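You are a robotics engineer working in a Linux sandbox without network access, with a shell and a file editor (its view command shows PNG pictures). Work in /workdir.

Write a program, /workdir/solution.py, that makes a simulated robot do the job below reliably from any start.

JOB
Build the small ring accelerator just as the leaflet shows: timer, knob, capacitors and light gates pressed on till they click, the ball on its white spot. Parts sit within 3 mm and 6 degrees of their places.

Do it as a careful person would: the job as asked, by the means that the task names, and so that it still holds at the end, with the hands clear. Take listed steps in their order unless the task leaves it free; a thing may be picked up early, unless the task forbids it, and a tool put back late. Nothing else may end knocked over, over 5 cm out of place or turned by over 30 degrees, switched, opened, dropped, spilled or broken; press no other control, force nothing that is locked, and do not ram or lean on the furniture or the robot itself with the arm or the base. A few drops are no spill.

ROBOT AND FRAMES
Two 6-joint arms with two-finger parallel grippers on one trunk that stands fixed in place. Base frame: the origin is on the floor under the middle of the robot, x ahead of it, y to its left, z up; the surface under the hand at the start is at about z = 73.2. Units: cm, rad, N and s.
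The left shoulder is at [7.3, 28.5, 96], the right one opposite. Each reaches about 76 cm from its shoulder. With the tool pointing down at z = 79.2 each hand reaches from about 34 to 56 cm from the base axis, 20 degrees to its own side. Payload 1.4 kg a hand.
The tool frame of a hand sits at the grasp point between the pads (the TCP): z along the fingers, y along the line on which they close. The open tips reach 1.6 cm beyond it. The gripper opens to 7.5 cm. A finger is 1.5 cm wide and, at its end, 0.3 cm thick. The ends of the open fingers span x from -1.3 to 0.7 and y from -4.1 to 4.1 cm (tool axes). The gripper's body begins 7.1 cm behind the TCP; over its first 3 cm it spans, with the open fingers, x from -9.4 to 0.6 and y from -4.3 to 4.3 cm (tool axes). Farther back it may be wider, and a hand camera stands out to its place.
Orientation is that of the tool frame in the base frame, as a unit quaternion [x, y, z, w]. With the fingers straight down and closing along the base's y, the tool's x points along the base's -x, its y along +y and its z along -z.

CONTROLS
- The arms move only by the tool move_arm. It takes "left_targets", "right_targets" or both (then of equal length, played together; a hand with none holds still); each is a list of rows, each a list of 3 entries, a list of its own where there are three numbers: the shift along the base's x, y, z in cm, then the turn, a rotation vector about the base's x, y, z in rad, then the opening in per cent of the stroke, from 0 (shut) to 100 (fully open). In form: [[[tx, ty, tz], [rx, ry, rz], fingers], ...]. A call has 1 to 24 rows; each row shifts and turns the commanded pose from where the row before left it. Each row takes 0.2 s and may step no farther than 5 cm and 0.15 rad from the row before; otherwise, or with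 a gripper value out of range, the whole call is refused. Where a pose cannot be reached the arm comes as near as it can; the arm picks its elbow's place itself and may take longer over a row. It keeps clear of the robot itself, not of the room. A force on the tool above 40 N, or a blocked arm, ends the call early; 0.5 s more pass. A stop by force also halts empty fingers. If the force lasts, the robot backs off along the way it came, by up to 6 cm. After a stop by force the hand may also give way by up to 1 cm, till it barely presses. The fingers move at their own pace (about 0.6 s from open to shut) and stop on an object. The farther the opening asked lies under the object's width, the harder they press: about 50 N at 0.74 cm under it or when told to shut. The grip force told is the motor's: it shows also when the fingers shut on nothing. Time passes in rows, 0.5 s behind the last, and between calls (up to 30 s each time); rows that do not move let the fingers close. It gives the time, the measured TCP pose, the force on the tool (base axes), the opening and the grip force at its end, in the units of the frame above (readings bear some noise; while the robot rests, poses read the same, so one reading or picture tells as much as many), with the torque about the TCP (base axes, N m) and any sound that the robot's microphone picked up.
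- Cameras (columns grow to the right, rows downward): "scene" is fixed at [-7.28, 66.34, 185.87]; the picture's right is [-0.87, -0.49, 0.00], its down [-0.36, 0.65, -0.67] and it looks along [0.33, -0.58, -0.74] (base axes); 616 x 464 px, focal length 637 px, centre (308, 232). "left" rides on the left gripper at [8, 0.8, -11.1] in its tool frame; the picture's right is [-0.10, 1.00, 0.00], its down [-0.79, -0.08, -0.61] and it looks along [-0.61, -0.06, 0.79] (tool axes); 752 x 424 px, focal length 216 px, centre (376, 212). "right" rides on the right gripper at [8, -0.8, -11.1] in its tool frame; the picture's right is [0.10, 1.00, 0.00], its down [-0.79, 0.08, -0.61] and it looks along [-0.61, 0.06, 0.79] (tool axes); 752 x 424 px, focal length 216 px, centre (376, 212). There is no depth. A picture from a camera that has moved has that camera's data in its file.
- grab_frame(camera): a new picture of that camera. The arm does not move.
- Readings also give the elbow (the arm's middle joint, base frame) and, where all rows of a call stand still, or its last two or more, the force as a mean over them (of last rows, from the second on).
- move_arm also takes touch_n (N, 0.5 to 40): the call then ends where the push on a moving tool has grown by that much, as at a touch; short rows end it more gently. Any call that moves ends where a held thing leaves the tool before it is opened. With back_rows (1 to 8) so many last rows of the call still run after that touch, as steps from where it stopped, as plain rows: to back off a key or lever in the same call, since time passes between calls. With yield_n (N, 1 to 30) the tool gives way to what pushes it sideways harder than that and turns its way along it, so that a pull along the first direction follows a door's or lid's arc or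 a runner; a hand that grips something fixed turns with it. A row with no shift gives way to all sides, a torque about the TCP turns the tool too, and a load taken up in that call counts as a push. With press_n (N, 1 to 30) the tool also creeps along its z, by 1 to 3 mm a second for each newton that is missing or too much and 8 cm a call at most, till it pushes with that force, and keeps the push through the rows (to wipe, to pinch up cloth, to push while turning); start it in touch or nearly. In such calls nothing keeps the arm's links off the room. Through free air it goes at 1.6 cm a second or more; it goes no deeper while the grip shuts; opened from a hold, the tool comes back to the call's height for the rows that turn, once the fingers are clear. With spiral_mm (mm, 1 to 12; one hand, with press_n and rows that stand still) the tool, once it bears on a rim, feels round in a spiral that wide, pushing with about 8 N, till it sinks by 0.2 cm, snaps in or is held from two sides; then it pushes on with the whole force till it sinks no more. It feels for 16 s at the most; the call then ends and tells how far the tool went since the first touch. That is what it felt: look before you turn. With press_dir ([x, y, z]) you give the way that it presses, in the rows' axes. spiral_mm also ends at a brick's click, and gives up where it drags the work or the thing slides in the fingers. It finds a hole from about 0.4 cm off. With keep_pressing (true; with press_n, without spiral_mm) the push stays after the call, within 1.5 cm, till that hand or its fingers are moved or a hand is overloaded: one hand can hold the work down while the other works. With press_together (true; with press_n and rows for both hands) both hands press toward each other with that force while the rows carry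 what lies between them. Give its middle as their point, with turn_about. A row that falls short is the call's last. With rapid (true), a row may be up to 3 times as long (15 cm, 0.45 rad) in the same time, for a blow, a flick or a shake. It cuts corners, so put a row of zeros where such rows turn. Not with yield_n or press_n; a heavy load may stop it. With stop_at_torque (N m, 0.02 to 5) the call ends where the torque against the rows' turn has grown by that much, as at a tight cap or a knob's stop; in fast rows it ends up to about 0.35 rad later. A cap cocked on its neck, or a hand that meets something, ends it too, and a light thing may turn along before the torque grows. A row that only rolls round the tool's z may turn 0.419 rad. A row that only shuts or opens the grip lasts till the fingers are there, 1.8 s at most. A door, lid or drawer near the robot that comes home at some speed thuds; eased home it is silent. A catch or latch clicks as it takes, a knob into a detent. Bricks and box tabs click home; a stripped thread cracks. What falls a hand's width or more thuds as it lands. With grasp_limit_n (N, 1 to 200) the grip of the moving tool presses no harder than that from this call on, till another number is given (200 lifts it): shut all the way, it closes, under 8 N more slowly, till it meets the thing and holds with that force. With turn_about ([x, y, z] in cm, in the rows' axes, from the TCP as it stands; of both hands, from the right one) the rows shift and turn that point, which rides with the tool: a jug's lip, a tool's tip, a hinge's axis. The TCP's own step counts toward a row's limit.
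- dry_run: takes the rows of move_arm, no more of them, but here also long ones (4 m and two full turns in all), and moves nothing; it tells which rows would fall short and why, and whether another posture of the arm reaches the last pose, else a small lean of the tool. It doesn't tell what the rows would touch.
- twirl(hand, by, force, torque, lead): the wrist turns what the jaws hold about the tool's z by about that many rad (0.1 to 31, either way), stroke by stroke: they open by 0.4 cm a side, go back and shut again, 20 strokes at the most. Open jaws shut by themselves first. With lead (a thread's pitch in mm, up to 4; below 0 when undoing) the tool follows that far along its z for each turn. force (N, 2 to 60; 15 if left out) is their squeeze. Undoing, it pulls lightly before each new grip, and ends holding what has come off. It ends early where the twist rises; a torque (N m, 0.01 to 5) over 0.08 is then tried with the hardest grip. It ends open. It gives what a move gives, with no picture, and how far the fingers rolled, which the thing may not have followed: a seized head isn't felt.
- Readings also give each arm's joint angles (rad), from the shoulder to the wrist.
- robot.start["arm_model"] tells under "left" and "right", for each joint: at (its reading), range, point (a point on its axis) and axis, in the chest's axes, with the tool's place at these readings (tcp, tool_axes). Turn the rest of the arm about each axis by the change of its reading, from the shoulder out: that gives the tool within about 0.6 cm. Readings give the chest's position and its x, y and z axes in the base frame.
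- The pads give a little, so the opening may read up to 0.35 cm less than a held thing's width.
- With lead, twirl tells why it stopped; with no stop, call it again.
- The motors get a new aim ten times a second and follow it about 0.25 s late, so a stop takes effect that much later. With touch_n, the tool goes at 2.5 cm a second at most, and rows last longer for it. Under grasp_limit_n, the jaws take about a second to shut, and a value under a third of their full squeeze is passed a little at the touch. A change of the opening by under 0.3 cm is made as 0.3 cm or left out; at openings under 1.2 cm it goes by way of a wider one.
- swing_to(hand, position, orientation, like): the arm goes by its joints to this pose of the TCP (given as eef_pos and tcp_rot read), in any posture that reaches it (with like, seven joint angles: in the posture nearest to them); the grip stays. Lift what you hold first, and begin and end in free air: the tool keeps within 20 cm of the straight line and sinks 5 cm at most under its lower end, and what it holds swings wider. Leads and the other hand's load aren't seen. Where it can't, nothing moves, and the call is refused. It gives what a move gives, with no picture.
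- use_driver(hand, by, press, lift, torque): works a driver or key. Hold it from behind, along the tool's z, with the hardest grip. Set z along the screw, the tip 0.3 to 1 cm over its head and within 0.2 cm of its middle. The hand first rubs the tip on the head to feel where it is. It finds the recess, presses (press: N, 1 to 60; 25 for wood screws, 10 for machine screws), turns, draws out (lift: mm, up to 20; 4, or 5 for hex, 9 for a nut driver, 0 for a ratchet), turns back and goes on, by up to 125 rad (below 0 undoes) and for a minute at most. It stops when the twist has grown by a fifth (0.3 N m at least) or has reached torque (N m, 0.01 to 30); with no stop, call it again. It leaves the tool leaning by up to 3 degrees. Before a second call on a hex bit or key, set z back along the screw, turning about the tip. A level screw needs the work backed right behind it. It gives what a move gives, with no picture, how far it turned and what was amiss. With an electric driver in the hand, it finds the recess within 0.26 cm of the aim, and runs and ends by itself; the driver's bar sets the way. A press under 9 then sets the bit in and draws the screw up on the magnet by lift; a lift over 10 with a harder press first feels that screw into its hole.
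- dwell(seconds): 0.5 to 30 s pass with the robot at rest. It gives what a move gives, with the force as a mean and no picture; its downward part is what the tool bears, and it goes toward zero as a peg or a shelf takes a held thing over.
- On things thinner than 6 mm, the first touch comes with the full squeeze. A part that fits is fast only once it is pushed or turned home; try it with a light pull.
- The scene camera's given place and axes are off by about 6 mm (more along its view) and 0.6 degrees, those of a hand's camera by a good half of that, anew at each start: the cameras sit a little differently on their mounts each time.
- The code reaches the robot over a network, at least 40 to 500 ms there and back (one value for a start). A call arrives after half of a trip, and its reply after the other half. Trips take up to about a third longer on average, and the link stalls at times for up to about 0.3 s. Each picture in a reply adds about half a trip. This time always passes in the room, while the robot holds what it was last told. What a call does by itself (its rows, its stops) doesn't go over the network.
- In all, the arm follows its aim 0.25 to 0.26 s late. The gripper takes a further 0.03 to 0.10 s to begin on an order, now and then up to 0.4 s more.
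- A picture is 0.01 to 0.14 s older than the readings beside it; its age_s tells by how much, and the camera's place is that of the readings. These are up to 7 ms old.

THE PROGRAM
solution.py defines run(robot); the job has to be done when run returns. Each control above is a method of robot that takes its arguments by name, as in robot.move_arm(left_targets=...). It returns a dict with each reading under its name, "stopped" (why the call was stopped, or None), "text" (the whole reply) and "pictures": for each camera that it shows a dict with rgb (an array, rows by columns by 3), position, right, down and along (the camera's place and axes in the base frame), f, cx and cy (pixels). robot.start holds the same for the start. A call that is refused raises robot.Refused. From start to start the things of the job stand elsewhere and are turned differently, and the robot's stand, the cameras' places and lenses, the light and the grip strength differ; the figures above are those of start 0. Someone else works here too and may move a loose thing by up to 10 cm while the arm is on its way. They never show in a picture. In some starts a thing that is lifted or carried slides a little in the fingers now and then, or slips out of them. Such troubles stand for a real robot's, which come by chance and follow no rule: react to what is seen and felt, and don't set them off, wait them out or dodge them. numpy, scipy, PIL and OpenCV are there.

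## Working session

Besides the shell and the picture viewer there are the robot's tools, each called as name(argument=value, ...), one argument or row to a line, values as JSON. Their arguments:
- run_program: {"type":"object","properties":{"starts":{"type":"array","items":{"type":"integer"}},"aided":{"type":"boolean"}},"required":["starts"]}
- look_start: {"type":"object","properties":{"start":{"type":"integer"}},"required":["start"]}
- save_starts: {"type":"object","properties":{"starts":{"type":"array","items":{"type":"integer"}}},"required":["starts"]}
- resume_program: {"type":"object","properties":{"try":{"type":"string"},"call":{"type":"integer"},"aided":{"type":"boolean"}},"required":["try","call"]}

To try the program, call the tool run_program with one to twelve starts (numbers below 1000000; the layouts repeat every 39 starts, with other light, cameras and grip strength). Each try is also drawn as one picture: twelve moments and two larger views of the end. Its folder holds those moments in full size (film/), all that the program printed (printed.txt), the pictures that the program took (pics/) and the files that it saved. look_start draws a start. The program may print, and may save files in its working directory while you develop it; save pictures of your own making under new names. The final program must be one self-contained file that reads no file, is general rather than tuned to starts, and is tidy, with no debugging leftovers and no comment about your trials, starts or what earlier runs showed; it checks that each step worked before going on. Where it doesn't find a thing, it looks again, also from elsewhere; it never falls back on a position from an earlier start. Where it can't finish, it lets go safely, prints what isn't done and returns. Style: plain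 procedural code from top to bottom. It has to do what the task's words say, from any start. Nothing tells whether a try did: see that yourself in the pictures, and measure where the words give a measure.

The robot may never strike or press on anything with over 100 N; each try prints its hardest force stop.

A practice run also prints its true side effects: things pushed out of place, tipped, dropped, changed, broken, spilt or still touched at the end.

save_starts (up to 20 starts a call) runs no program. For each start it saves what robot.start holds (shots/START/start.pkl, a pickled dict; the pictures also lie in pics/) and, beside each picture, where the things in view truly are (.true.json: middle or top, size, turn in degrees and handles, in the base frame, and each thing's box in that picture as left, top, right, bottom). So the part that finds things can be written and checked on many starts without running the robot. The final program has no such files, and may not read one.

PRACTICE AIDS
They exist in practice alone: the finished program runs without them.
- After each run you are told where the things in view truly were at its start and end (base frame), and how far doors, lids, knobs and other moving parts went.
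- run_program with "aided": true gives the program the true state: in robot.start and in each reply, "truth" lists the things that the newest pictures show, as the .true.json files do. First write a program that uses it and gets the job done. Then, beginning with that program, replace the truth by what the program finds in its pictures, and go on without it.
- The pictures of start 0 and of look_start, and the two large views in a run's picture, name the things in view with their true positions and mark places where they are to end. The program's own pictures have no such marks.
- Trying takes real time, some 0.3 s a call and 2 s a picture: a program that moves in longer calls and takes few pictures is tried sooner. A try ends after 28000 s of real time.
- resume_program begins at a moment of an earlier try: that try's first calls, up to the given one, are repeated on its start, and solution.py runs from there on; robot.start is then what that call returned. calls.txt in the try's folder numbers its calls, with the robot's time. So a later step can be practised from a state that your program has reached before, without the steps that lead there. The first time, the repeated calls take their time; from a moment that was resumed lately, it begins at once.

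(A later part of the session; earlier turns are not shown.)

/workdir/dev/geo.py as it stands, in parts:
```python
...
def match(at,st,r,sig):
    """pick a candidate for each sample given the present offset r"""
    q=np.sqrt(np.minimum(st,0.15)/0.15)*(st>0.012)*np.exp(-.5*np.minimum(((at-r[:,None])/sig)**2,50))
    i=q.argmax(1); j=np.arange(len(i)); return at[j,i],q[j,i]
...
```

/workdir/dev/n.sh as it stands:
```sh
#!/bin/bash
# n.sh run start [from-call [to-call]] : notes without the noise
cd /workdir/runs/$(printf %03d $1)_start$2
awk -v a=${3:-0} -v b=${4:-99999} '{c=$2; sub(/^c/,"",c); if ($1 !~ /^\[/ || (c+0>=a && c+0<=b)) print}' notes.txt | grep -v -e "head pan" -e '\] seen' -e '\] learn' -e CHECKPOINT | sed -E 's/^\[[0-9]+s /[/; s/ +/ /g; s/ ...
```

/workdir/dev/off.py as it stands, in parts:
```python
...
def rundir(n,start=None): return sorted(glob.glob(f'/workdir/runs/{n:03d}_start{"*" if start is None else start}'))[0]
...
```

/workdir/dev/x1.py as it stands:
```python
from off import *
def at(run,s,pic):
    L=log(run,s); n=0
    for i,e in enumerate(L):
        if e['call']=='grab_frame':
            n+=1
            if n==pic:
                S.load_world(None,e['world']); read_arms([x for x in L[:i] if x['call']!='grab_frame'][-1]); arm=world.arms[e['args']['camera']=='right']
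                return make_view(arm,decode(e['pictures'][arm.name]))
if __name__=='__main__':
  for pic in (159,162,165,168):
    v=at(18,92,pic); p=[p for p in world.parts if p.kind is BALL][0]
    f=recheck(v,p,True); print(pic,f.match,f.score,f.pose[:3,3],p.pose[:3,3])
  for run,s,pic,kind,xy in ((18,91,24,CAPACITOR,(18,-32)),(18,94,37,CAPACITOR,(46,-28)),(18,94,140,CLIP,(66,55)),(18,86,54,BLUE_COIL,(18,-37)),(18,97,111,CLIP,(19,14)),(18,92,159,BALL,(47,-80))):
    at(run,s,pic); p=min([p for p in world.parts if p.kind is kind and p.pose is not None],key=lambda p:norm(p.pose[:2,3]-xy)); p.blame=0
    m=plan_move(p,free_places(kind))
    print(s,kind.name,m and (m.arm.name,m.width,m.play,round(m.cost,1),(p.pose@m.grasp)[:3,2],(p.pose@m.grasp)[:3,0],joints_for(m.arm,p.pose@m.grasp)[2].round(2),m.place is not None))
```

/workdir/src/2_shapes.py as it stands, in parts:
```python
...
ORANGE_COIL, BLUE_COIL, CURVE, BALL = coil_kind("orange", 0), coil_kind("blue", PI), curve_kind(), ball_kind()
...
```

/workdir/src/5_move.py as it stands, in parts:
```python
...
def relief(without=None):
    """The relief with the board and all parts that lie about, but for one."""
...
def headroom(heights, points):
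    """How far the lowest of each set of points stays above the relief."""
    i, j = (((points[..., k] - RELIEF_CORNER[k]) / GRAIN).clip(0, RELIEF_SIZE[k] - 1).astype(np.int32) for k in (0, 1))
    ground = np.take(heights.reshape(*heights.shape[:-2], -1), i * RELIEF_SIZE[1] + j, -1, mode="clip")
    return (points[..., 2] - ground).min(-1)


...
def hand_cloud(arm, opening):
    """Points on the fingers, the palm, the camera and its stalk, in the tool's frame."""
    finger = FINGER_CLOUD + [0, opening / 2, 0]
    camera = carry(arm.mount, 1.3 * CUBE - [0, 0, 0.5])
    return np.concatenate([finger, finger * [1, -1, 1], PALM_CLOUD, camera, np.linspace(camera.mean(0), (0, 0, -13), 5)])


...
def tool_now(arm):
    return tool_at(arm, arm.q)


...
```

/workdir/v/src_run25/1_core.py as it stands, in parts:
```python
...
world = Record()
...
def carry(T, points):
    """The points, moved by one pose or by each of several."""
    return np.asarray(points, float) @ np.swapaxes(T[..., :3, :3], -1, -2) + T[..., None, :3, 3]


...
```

View /workdir/v/a.png

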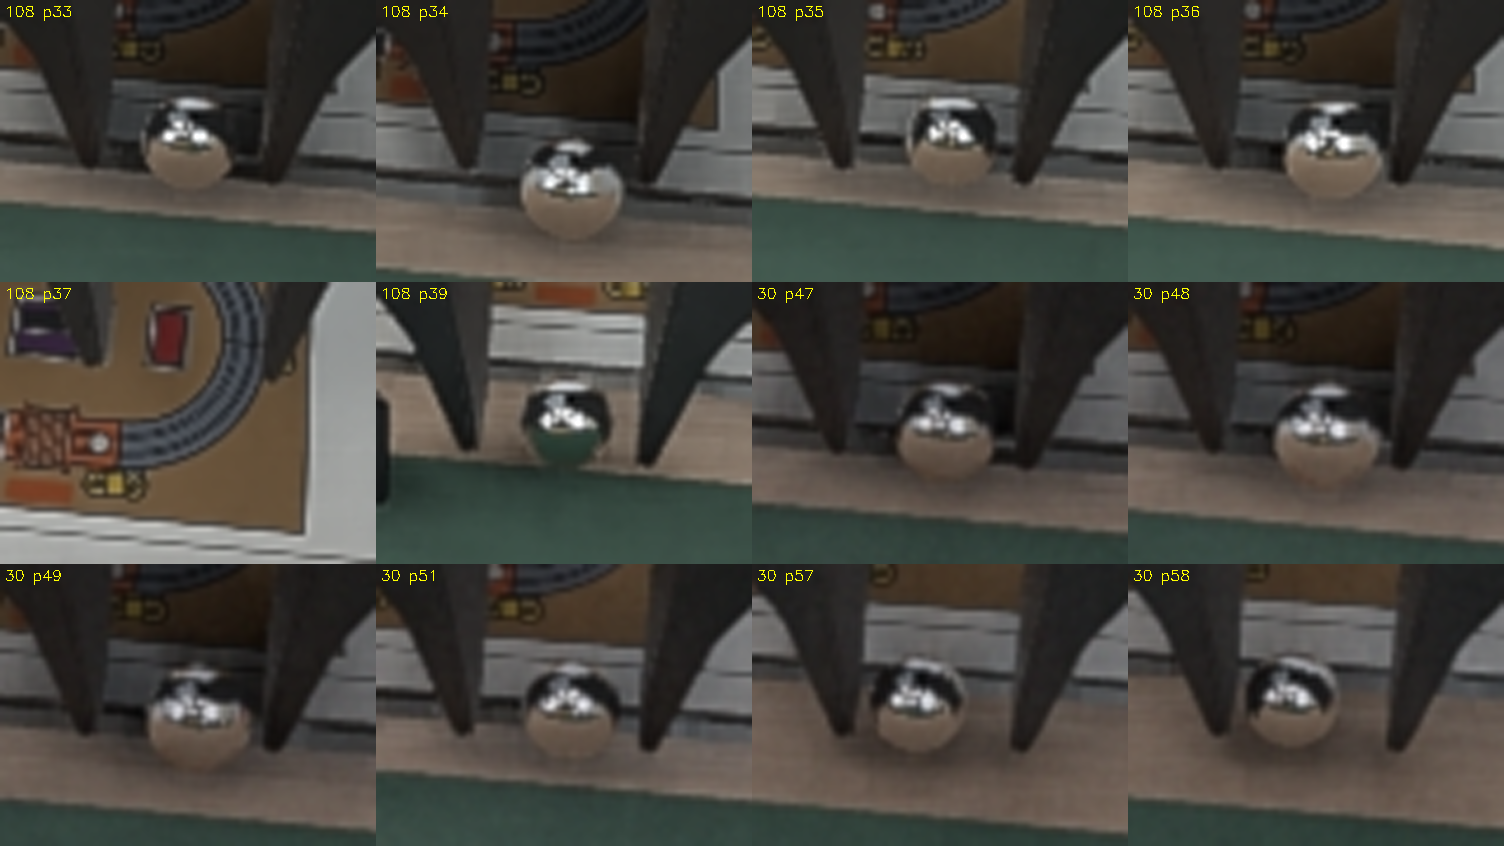

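```bash
cd /workdir/dev; cat > x9.py <<'E'
from x1 import *
import re
for s in (30,108,33,111,98,10):
    for l in open(rundir(26,s)+'/notes.txt'):
        m=re.match(r'\[\d+s c(\d+) p(\d+)\] SLID touch (\S+)',l)
        if not m: continue
        v=at(26,s,int(m.group(2))); arm=v.arm; p=[p for p in world.parts if p.kind is BALL][0]
        T=tool_now(arm); h=hand_cloud(arm,arm.opening); R=relief(p)
        lean=np.degrees(np.arccos(-T[2,2]))
        if lean>35 or abs(float(m.group(3)))>0.2: print(s,m.group(2),'lean',round(lean),'all',m.group(3),'tips',headroom(R,carry(T,h[h[:,2]>0])).round(2),'rest',headroom(R,carry(T,h[h[:,2]<-3])).round(2))
E
python x9.py
```

```text
30 47 lean 50 all -0.27 tips 0.06 rest -0.22
30 48 lean 51 all -0.35 tips -0.34 rest -0.35
30 49 lean 50 all -0.27 tips -0.27 rest -0.03
30 51 lean 51 all -0.23 tips 0.11 rest -0.23
30 52 lean 51 all -0.21 tips 0.23 rest -0.21
30 53 lean 51 all -0.21 tips 0.16 rest -0.21
30 54 lean 50 all -0.87 tips -0.87 rest -0.28
30 57 lean 41 all 0.14 tips -0.5 rest 2.2
30 58 lean 40 all 0.24 tips 0.24 rest 2.5
108 33 lean 51 all -0.39 tips 0.02 rest -0.39
108 34 lean 51 all 0.39 tips -1.72 rest 0.39
108 35 lean 51 all -0.33 tips 0.08 rest -0.33
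108 36 lean 50 all -0.22 tips 0.1 rest -0.22
108 39 lean 40 all -0.0 tips -0.0 rest 2.24
108 48 lean 50 all -0.01 tips -0.01 rest 0.34
108 49 lean 50 all 0.22 tips -0.26 rest 0.49
108 50 lean 50 all 0.19 tips 0.19 rest 0.57
108 51 lean 50 all 0.16 tips 0.16 rest 0.49
108 60 lean 40 all 0.07 tips 0.07 rest 1.49
108 69 lean 40 all 0.09 tips 0.09 rest 1.51
33 37 lean 53 all -0.24 tips -0.24 rest 0.26
33 38 lean 51 all -0.4 tips -0.34 rest 0.58
33 39 lean 51 all -0.39 tips -0.39 rest 0.4
33 48 lean 50 all 0.19 tips 0.19 rest 1.02
33 49 lean 51 all 0.25 tips 0.25 rest 0.89
33 58 lean 50 all 0.11 tips 0.11 rest 0.88
33 59 lean 50 all 0.12 tips 0.12 rest 0.86
33 60 lean 50 all 0.09 tips 0.09 rest 0.84
111 35 lean 51 all 0.15 tips 0.01 rest 0.23
111 55 lean 51 all 0.14 tips -0.87 rest 0.38
111 56 lean 50 all 0.19 tips 0.19 rest 0.53
111 65 lean 20 all 0.24 tips 0.24 rest 5.16
98 32 lean 30 all -0.52 tips -0.52 rest 4.18
98 33 lean 30 all -0.58 tips -0.58 rest 4.13
98 75 lean 1 all -0.25 tips -0.25 rest 4.7
10 43 lean 51 all -0.18 tips 0.05 rest -0.18
10 44 lean 50 all -0.12 tips -0.03 rest -0.12
10 53 lean 50 all 0.05 tips 0.05 rest 0.7
```

```bash
cd /workdir; dev/n.sh 26 2 323 333 | cut -c1-130; dev/n.sh 26 98 139 215 | grep -v -E 'lower|rise|settle' | cut -c1-150;  grep learn runs/026_start98/notes.txt | sed -E 's/ +/ /g' | cut -d' ' -f2- | head -48 | cut -c1-70
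```

```text
[c323 p59] found ball [62.2 0.1 73.6] 0.8
[c323 p59] MOVE ball left [62.2 0.1 73.6] 1.4 1.0 to [39.0 -5.0 77.4] True 5.8 [0.6 -0.1 -0.7]
[c325 p60] recheck lock clip False 0.8 0.7 [0.5 -2.8 -0.1 0.6 -0.8 0.2]
[c325 p60] recheck ball True 0.8 0.6 [-0.7 0.2 -0.2 -0. 0. 0.0]
[c325 p60] settle [3.8 -2.7 0. -0.3 -0.7 -0.0]
[c326 p60] lower [-0.9 0.8 -47.2 0.0 -0.2 -0.0] lag [0. 0. 0.] [-5.3 3.5 0.2]
[c327 p60] lower [1.3 0.5 -25.6 0.3 0.3 0.0] lag [1.3 0.5 -3.1] [1. 0.3 -0.3]
[c328 p60] lower [1.4 -1.2 -10.1 -0.0 -0.2 -0.0] lag [2.8 -0.7 0.5] [0.4 -0.9 0.9]
[c329 p60] lower [-1.7 0.2 -10.2 0.1 0.2 -0.1 ] lag [0.9 -0.5 -3.7] [-1.9 1.4 1.6]
[c331 p60] TROUBLE the fingers have not met the ground
[c333 p60] rise [0.3 -0.1 -0.9 -0.0 -0.1 -0. ] lag [0.3 -0.1 4.0] [-0.7 -0.3 0.9]
[c139 p33] shut 1.2 9.0 [2.5 -0.1 0.5 -0.2 0.1 -0.3]
[c141 p34] refit 0.5 0.5 [-0.0 -0.6 -1.4 0.0 -0. -0.0] free -0.0 [1.0 -0.6 -5.7 0.2 0.2 0.4]
[c146 p35] refit 0.4 0.6 [0.5 -0.3 0.0 -0.0 0. 0.6] free -0.1 [0.4 -0.3 0.1 -0.0 -0.0 10.5]
[c155 p35] held at [-1.9 -0.6 2.8 -0.0 0.3 0.0] False
[c164 p35] caged 1.6 [2.0 0.2 2.2 0.1 -0.7 -0.1]
[c169 p36] in track (0.6, 0.7, array([3.3, -8.0, 2.6]))
[c173 p38] in track (0.5, 0.8, array([3.1, -8.0, 2.6]))
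[c173 p38] TROUBLE the ball does not lie on its spot
[c175 p38] MOVE ball right [42.4 -25.9 76.7] 1.4 1.0 to [42.1 -25.2 77.4] True 34.4 [0.0 -0.1 -0.9]
[c177 p39] recheck ball True 0.5 0.8 [2.4 6.3 -0.7 -0.1 -0.0 0.0]
[c182 p40] refit 0.6 0.8 [-0.1 0.7 -1.1 -0. -0.0 0.0] free 0.0 [-1.0 0.7 0.1 -0.2 -0.3 -0.0]
[c186 p40] shut 1.2 10.0 [-0.2 2.5 6.4 -0.3 0.1 0.2]
[c188 p41] refit 0.4 0.8 [0.3 -0.6 -0.2 -0.2 -0.0 0.1] free -0.1 [0.6 -0.6 -0.8 -0.5 -0.8 -0.5]
[c192 p42] refit 0.4 0.7 [0.2 -0.4 -0.9 -0.1 0.1 0.0] free -0.1 [0.4 -0.4 -1.5 0. 0.3 0.2]
[c200 p42] held at [0.1 -0.2 1.2 0.2 -0.3 -0.0] False
[c203 p42] caged 1.6 [0.3 0.2 0.3 0.1 -0.4 -0.0]
[c208 p43] in track (0.5, 0.8, array([3.2, -8.0, 2.6]))
[c212 p45] in track (0.6, 0.8, array([3.3, -7.9, 2.6]))
[c212 p45] TROUBLE the ball does not lie on its spot
[c214 p45] MOVE ball right [42.1 -25.4 76.7] 1.4 1.0 to [42.1 -25.1 77.4] True 35.4 [0.0 -0.1 -0.9]
c3 p1] learn right board 0.84 859 chi 3.8 [ 34.4 -30.2 1.69]
c5 p2] learn right board 0.77 792 chi 67.1 [ 36.05 -29.35 1.67]
c5 p2] learn right board 0.77 792 chi 3.7 [ 34.08 -28.65 1.73]
c7 p3] learn right board 0.81 822 chi 79.4 [ 35.22 -28.37 1.53]
c7 p3] learn right board 0.81 822 chi 2.4 [ 35.9 -30.51 1.7 ]
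c9 p4] learn right board 0.77 767 chi 15.0 [ 35.61 -30.45 1.69]
c11 p5] learn right board 0.82 925 chi 198.5 [ 35.11 -30.09 1.66]
c11 p5] learn right board 0.82 924 chi 198.4 [ 35.11 -30.09 1.66]
c11 p5] learn right board 0.82 924 chi 0.4 [ 33.85 -30.26 1.69]
c13 p6] learn right board 0.8 900 chi 22.2 [ 34.26 -30.32 1.69]
c15 p7] learn right board 0.8 823 chi 274.0 [ 34.81 -30.16 1.65]
c15 p7] learn right board 0.8 823 chi 1.9 [ 34.61 -28.19 1.69]
c17 p8] learn right board 0.76 773 chi 4.6 [ 34.69 -28.09 1.69]
c21 p9] learn left board 0.79 803 chi 1.5 [ 35.1 -28.53 1.68]
c23 p10] learn left board 0.76 777 chi 3.1 [ 34.97 -28.55 1.69]
c25 p11] learn left board 0.79 641 chi 1.5 [ 34.98 -28.58 1.69]
c27 p12] learn left board 0.86 600 chi 1.0 [ 34.97 -28.57 1.69]
c29 p13] learn left board 0.8 718 chi 3.0 [ 34.92 -28.54 1.69]
c31 p14] learn left board 0.76 612 chi 4.1 [ 34.94 -28.58 1.69]
c33 p15] learn left board 0.84 916 chi 2.2 [ 34.93 -28.6 1.69]
c35 p16] learn left board 0.83 265 chi 12.4 [ 34.95 -28.61 1.69]
c37 p17] learn left board 0.82 780 chi 4.3 [ 34.95 -28.61 1.69]
c39 p18] learn left board 0.78 315 chi 3.3 [ 34.95 -28.64 1.69]
c41 p19] learn left board 0.81 200 chi 1.4 [ 34.96 -28.63 1.69]
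c44 p20] learn right board 0.8 504 chi 114.6 [ 34.62 -28.83 1.69]
c46 p21] learn right board 0.82 429 chi 227.2 [ 34.74 -28.99 1.68]
c50 p23] learn right mat 0.94 62 chi 0.2 [ 35.84 -29.45 0. ]
c50 p23] learn right mat 0.94 56 chi 21.7 [ 35.62 -29.65 0. ]
c50 p23] learn right mat 0.96 92 chi 50.2 [ 35.92 -29.76 -0. ]
c50 p23] learn right mat 0.96 75 chi 1.5 [ 35.9 -29.78 -0. ]
c50 p23] learn left mat 0.82 136 chi 56.9 [ 35.79 -29.38 0. ]
c50 p23] learn left mat 0.93 98 chi 28.8 [ 35.86 -29.32 0. ]
c50 p23] learn left mat 0.92 112 chi 27.0 [ 35.93 -29.32 0. ]
c50 p23] learn left mat 0.92 55 chi 43.8 [ 36.02 -29.32 0. ]
c50 p23] learn right mat 0.94 85 chi 2.1 [ 36.03 -29.31 0. ]
c50 p23] learn right mat 0.97 60 chi 111.8 [ 36.2 -29.28 0. ]
c50 p23] learn right mat 0.96 80 chi 92.5 [ 36.17 -29.32 0. ]
c50 p23] learn right mat 0.9 97 chi 39.8 [ 36.03 -29.38 0. ]
c50 p23] learn right mat 0.94 100 chi 32.9 [ 36.07 -29.44 0. ]
c50 p23] learn right mat 0.99 81 chi 7.9 [ 36.08 -29.45 0. ]
c50 p23] learn right mat 0.99 55 chi 12.3 [ 36.11 -29.46 0. ]
c50 p23] learn left mat 0.92 102 chi 6.5 [ 36.12 -29.47 0. ]
c50 p23] learn left mat 0.84 99 chi 3.5 [ 36.12 -29.46 0. ]
c50 p23] learn left mat 0.95 115 chi 2.2 [ 36.13 -29.47 0. ]
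c50 p23] learn left mat 0.96 113 chi 1.7 [ 36.13 -29.46 0. ]
c50 p23] learn left mat 0.88 109 chi 2.7 [ 36.13 -29.47 0. ]
c50 p23] learn left mat 0.87 101 chi 1.4 [ 36.13 -29.47 0. ]
c52 p24] learn right mat 0.95 54 chi 12.1 [ 36.13 -29.49 0. ]
```

```bash
cd /workdir; sed -n '/^def camera_of/,$p' src/3_fit.py; python - <<'E'
import glob,re
for d in sorted(glob.glob('runs/0[12][0-9]_start*')):
    if int(d[5:8])<16: continue
    try: L=open(d+'/notes.txt').read()
    except: continue
    L=L.split('CHECKPOINT')[0]
    c={a:[float(m) for m in re.findall(rf'learn {a} board \S+ \S+ chi (\S+)',L)] for a in ('right','left')}
    m=[float(m) for m in re.findall(r'learn \w+ mat \S+ \S+ chi (\S+)',L)]
    if c['right'] and max(c['right']+c['left'])>22: print(d[5:],{a:[round(x) for x in v if x>15] for a,v in c.items()},[round(x) for x in m if x>25])
E
```

```text
def camera_of(picture):
    return pose(picture["position"], np.transpose([picture["right"], picture["down"], picture["along"]]))


def make_view(arm, picture):
    """A hand camera's picture in linear light, with its calibrated pose."""
    rgb = np.asarray(picture["rgb"])[:, :, :3]
    return Record(arm=arm, q=arm.q, pose=camera_at(arm, arm.q), opening=arm.opening, shades=None, gripper=None,
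                  light=cv2.GaussianBlur((rgb.astype(np.float32) / 255) ** 2.2, (0, 0), 0.5),
                  focal=picture["f"], centre=np.array([picture["cx"], picture["cy"]]) - 0.5,
                  size=np.array(rgb.shape[1::-1]))


def gripper_screen(view):
    return gripper_shape(view.opening), inverse(calibration(view.arm)[1])


def gripper_mask(view):
    if view.gripper is None:
        shape, T = gripper_screen(view)
        view.gripper = grown(convex_mask(view, shape.solids, T, np.zeros(view.size[::-1], np.uint8)), 3) > 0
    return view.gripper


CELL = 0.5
GROUND_X, GROUND_Y = np.meshgrid(np.arange(5, 90, CELL), np.arange(-105, 80, CELL))


def ground_map(view, image, z):
    """The image as it lies on the level plane at z, and where that plane is in good sight."""
    seen = carry(inverse(view.pose), np.dstack([GROUND_X, GROUND_Y, np.full(GROUND_X.shape, z)]))
    at = project(view, seen).clip(-9, 9999).astype(np.float32)
    shown = cv2.remap((~gripper_mask(view)).astype(np.uint8), at, None, cv2.INTER_NEAREST) > 0
    steep = norm(seen) < 2.8 * (view.pose[2, 3] - z)
    return cv2.remap(image, at, None, cv2.INTER_NEAREST), shown & steep & (seen[..., 2] > 1)


def balanced(inner, outer):
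    return inner / inner.sum() - outer / outer.sum()


def best_place(ground, pattern, yaws, allowed):
    """The score and the pose at which a pattern, a function of x and y, best matches a ground map."""
    x, y = np.meshgrid(*[np.arange(-52, 53) * CELL] * 2)
    best = (-np.inf, None)
    for yaw in yaws:
        template = pattern(x * np.cos(yaw) + y * np.sin(yaw), y * np.cos(yaw) - x * np.sin(yaw))
        scores = np.where(allowed, cv2.filter2D(ground, -1, template, borderType=cv2.BORDER_CONSTANT), -1)
        at = np.unravel_index(scores.argmax(), scores.shape)
        if scores[at] > best[0]:
            best = scores[at], shift(GROUND_X[at], GROUND_Y[at]) @ turn("z", yaw)
    return best


# ---------------------------------------------------------------- calibration
# One Kalman filter holds both arms' errors and the places of the board and the mat.

def find_camera_mount(arm, view):
    """Places the camera relative to the fingers that it shows."""
    shape, T = gripper_screen(view)
    doubt = spread(0.5, 0.45 * DEG)
    fit = fit_edges(view, shape, T, restated(doubt, inverse(T)), search=WIDE)
    if fit.score > 0.5:
        arm.mount = inverse(fit.pose)
        information = adjoint(arm.mount).T @ fit.information @ adjoint(arm.mount) / 4
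        mount = arm.slot[12:18]
        world.doubt[np.ix_(mount, mount)] = np.linalg.inv(np.linalg.inv(doubt) + information) + spread(0.02, 0.05 * DEG)


def forecast(view, landmark, state):
    """A landmark's pose in the camera's frame, and how it depends on the filter's state."""
    def seen(x):
        return inverse(camera_at(view.arm, view.q, x)) @ landmark_pose(landmark, x)

    T = seen(state)
    jacobian = np.zeros((6, len(state)))
    for k in np.r_[view.arm.slot, landmark.slot]:
        other = state.copy()
        other[k] += 1e-4
        jacobian[:, k] = gap(T, seen(other)) / 1e-4
    return T, jacobian


def arm_noise(T):
    """What the calibration cannot explain, for a thing with pose T in the camera's frame."""
    return restated(spread(0.06, 0.13 * DEG), inverse(T))


def learn(view, landmark, fit):
    """Updates the filter with a fit of a landmark, unless the two disagree."""
    noise = np.linalg.inv(fit.information + np.eye(6) * 1e-3) + arm_noise(fit.pose)
    state = world.state
    for _ in range(3):
        T, jacobian = forecast(view, landmark, state)
        surprise = gap(T, fit.pose) + jacobian @ (state - world.state)
        weight = np.linalg.inv(jacobian @ world.doubt @ jacobian.T + noise)
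        gain = world.doubt @ jacobian.T @ weight
        state = world.state + gain @ surprise
    note("learn", view.arm.name, "mat" if landmark is MAT else "board", round(fit.score, 2), round(fit.support), "chi", round(surprise @ weight @ surprise, 1), state[landmark.slot])
    if surprise @ weight @ surprise > 60:
        return False
    world.state = state
    world.doubt = world.doubt - gain @ jacobian @ world.doubt
    world.doubt = (world.doubt + world.doubt.T) / 2 + np.diag(np.r_[ERROR_SPREAD, ERROR_SPREAD, np.zeros(6)] * 0.004) ** 2
    view.pose = camera_at(view.arm, view.q)
    return True


def unsettle(landmark, length, angle):
    """Allows for a landmark lying elsewhere than the filter has it."""
    world.doubt[landmark.slot, landmark.slot] += np.square([length, length, angle])


def expected(view, landmark):
    T, jacobian = forecast(view, landmark, world.state)
    return T, jacobian @ world.doubt @ jacobian.T + arm_noise(T)


def warmth_of(view):
    """Redness against greenness, which tells wood from mat whatever the shadows."""
    red, green, _ = np.moveaxis(cv2.GaussianBlur(view.light, (0, 0), 1) + 0.004, 2, 0)
    return np.log(red / green).clip(-0.5, 0.5)


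def warm_edges(view):
    return partial(edge_candidates, np.dstack([warmth_of(view) + 1] * 3))


def track_mat(view, screens):
    """Calibrates on the edges of the mat, as far as they are in sight."""
    T, doubt = expected(view, MAT)
    rough = fit_edges(view, MAT_EDGE, T, 6 * doubt, screens, WIDE[1:3], finder=warm_edges(view))
    fit = fit_edges(view, MAT_EDGE, rough.pose, restated(spread(0.5, 2 * DEG), inverse(T)), screens, NARROW[1:])
    return fit.score > 0.75 and fit.support > 25 and learn(view, MAT, fit)


def track_board(view, screens=()):
    """Fits the board, with what is built on it, near its known place; None if it is not there."""
    T, doubt = expected(view, BOARD)
    screens = [gripper_screen(view), *screens]
    fits = []
    for widen, search in ((2, MEDIUM), (30, WIDE)):
        if all(fit.score < 0.62 for fit in fits):
            rough = fit_edges(view, world.built, T, widen * doubt, screens, search)
            fits.append(fit_edges(view, world.built, rough.pose, spread(0.5, 2 * DEG), screens, NARROW[1:]))
    fit = max(fits, key=lambda f: f.score)
    show("board", view, world.built, fit, screens)
    return fit if fit.score > 0.54 and fit.support > 40 and learn(view, BOARD, fit) else None


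def search_board(view):
    """Looks for the board anywhere in the view: a wooden rectangle with mat around it."""
    ground, shown = ground_map(view, warmth_of(view), BOARD_TOP)

    def plank(x, y):
        beyond = np.maximum(abs(x) - BOARD_HALF[0], abs(y) - BOARD_HALF[1])
        return balanced(beyond < 0, (beyond > 0) & (beyond < 3))

    score, place = best_place(ground * shown, plank, np.arange(0, PI, 3 * DEG), shown)
    note("board search", score)
    if score < 0.25:
        return None
    T, screens = inverse(view.pose) @ shift(z=BOARD_TOP) @ place, [gripper_screen(view)]
    doubt = spread(2.0, 4 * DEG)
    rough = fit_edges(view, board_shape(True), T, doubt, screens, WIDE[:3], finder=warm_edges(view))
    if world.board_known and (inverse(view.pose @ rough.pose) @ board_pose())[0, 0] < 0:
        rough.pose = rough.pose @ turn("z", PI)
    fit = max((fit_edges(view, world.built, rough.pose, doubt, screens, search) for search in (WIDE[1:], MEDIUM)),
              key=lambda f: f.score)
    show("search", view, world.built, fit, screens)
    if fit.score < 0.54 or fit.support < 150:
        return None
    if not world.board_known:
        marks = project(view, carry(fit.pose, [(x, y, 0) for x in (-1.6, -0.8, 0, 0.8, 1.6) for y in (11.5, -11.5)]))
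        u, v = marks.round().astype(int).clip(0, view.size - 1).T
        signs = (colour_mask(view, "blue")[v, u] * 1 - colour_mask(view, "orange")[v, u]) * inside(view, marks)
        vote = signs[::2].sum() - signs[1::2].sum()
        if abs(vote) < 3:
            return None
        if vote < 0:
            fit = fit_edges(view, world.built, fit.pose @ turn("z", PI), doubt, screens, NARROW)
    elif learn(view, BOARD, fit):
        return fit
    T = view.pose @ fit.pose
    world.state[BOARD.slot] = T[0, 3], T[1, 3], np.arctan2(T[1, 0], T[0, 0])
    unsettle(BOARD, 10, 0.3)
    return fit if learn(view, BOARD, fit) else None
016_start17 {'right': [], 'left': [26, 26]} []
016_start54 {'right': [], 'left': [45, 16, 24, 30, 26, 30, 16]} [60]
018_start94 {'right': [33, 58, 90, 100, 72, 72, 20, 23], 'left': []} []
019_start44 {'right': [25], 'left': []} []
025_start98 {'right': [94, 80, 19, 223, 223, 60, 60, 192, 68, 68, 81, 211], 'left': []} [45, 35, 83, 71, 28, 36]
026_start98 {'right': [67, 79, 198, 198, 22, 274, 115, 227], 'left': []} [50, 57, 29, 27, 44, 112, 92, 40, 33]
```

```bash
cd /workdir; ls; wc -l src/*; cat mk.sh; cat dev/final.py; ls dev
```

```text
__pycache__
dev
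mk.sh
pics
runs
shots
solution.py
src
start0
v
   209 src/1_core.py
   365 src/2_shapes.py
   336 src/3_fit.py
   427 src/4_find.py
   411 src/5_move.py
   223 src/6_plan.py
   619 src/7_act.py
    43 src/8_run.py
  2633 total
#!/bin/bash
# mk.sh [extra files]: development build
cd /workdir; cat src/*.py "$@" dev/hooks.py > solution.py; python -m py_compile solution.py && wc -l solution.py
import glob,re,ast
s=''.join(open(f).read() for f in sorted(glob.glob('/workdir/src/*.py')))
def sub(a,b):
    global s; assert a in s,a; s=s.replace(a,b)
sub('''        try:
            if arm.load is not None and holds(arm, arm.width):
                set_down(arm, choose(arm))
        except Trouble as trouble:
            note("TROUBLE in recovery", trouble)
''','''        with suppress(Trouble):
            if arm.load is not None and holds(arm, arm.width):
                set_down(arm, choose(arm))
''')
sub('''            return survey()
        except Trouble as trouble:
            note("TROUBLE", trouble)
''','''            return survey()
        except Trouble as trouble:
            print(f"Surveying again: {trouble}.")
''')
sub('''            note("TROUBLE", trouble)
''','''            print(f"Taking up the {kind.name} afresh: {trouble}.")
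''')
s=''.join(l for l in s.splitlines(True) if not re.match(r'\s*(note\(|show\(|if part is target: show\(|if checkpoint\(|save_world\(\))',l))
assert not re.search(r'\b(note|show|checkpoint|save_world)\(',s)
open('/workdir/solution.py','w').write(s)
t=ast.parse(s)
used={n.id for n in ast.walk(t) if isinstance(n,ast.Name) and isinstance(n.ctx,ast.Load)}
import builtins
defined=set(dir(builtins))|{n.id for n in ast.walk(t) if isinstance(n,ast.Name) and isinstance(n.ctx,ast.Store)}|{n.name for n in ast.walk(t) if isinstance(n,(ast.FunctionDef,ast.ClassDef,ast.ExceptHandler))}|{a.arg for a in ast.walk(t) if isinstance(a,ast.arg)}|{(a.asname or a.name) for a in ast.walk(t) if isinstance(a,ast.alias)}
print('undefined',used-defined)
top={n.name for n in t.body if isinstance(n,ast.FunctionDef)}|{m.id for n in t.body if isinstance(n,ast.Assign) for x in n.targets for m in ast.walk(x) if isinstance(m,ast.Name)}
print('unused top',top-used)
for f in ast.walk(t):
    if isinstance(f,ast.FunctionDef):
        st={n.id for n in ast.walk(f) if isinstance(n,ast.Name) and isinstance(n.ctx,ast.Store)}|{a.arg for a in f.args.args}
        ld={n.id for n in ast.walk(f) if isinstance(n,ast.Name) and isinstance(n.ctx,ast.Load)}
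        if st-ld-{'_'}: print('unused in',f.name,st-ld-{'_'})
        if st&top: print('shadows in',f.name,st&top)
L=s.splitlines(); print(len(L),'lines; over 130:',sum(len(l)>130 for l in L),'over 140:',sum(len(l)>140 for l in L),'max',max(map(len,L)))
ba.py
ball.py
base.py
bd.py
bd0.py
bd1.py
cal4.py
chk.py
crops.py
e1.py
e2.py
ed.py
fake.py
feas.py
final.py
fing.py
geo.py
h.py
h2.py
hooks.py
kin.py
knob.pkl
m.sh
mat.py
matba.py
mont.py
n.sh
notes.txt
off.py
ps.py
q.py
reach.py
s.py
shapes.py
sol_run18.py
sol_run22.py
t.py
t.sh
t2.py
t3.py
t_a.py
t_b.py
t_c.py
t_none.py
t_p.py
t_r.py
t_survey.py
t_x.py
tp.py
u.py
x.py
x1.py
x2.py
x3.py
x4.py
x5.py
x6.py
x7.py
x8.py
x9.py
```

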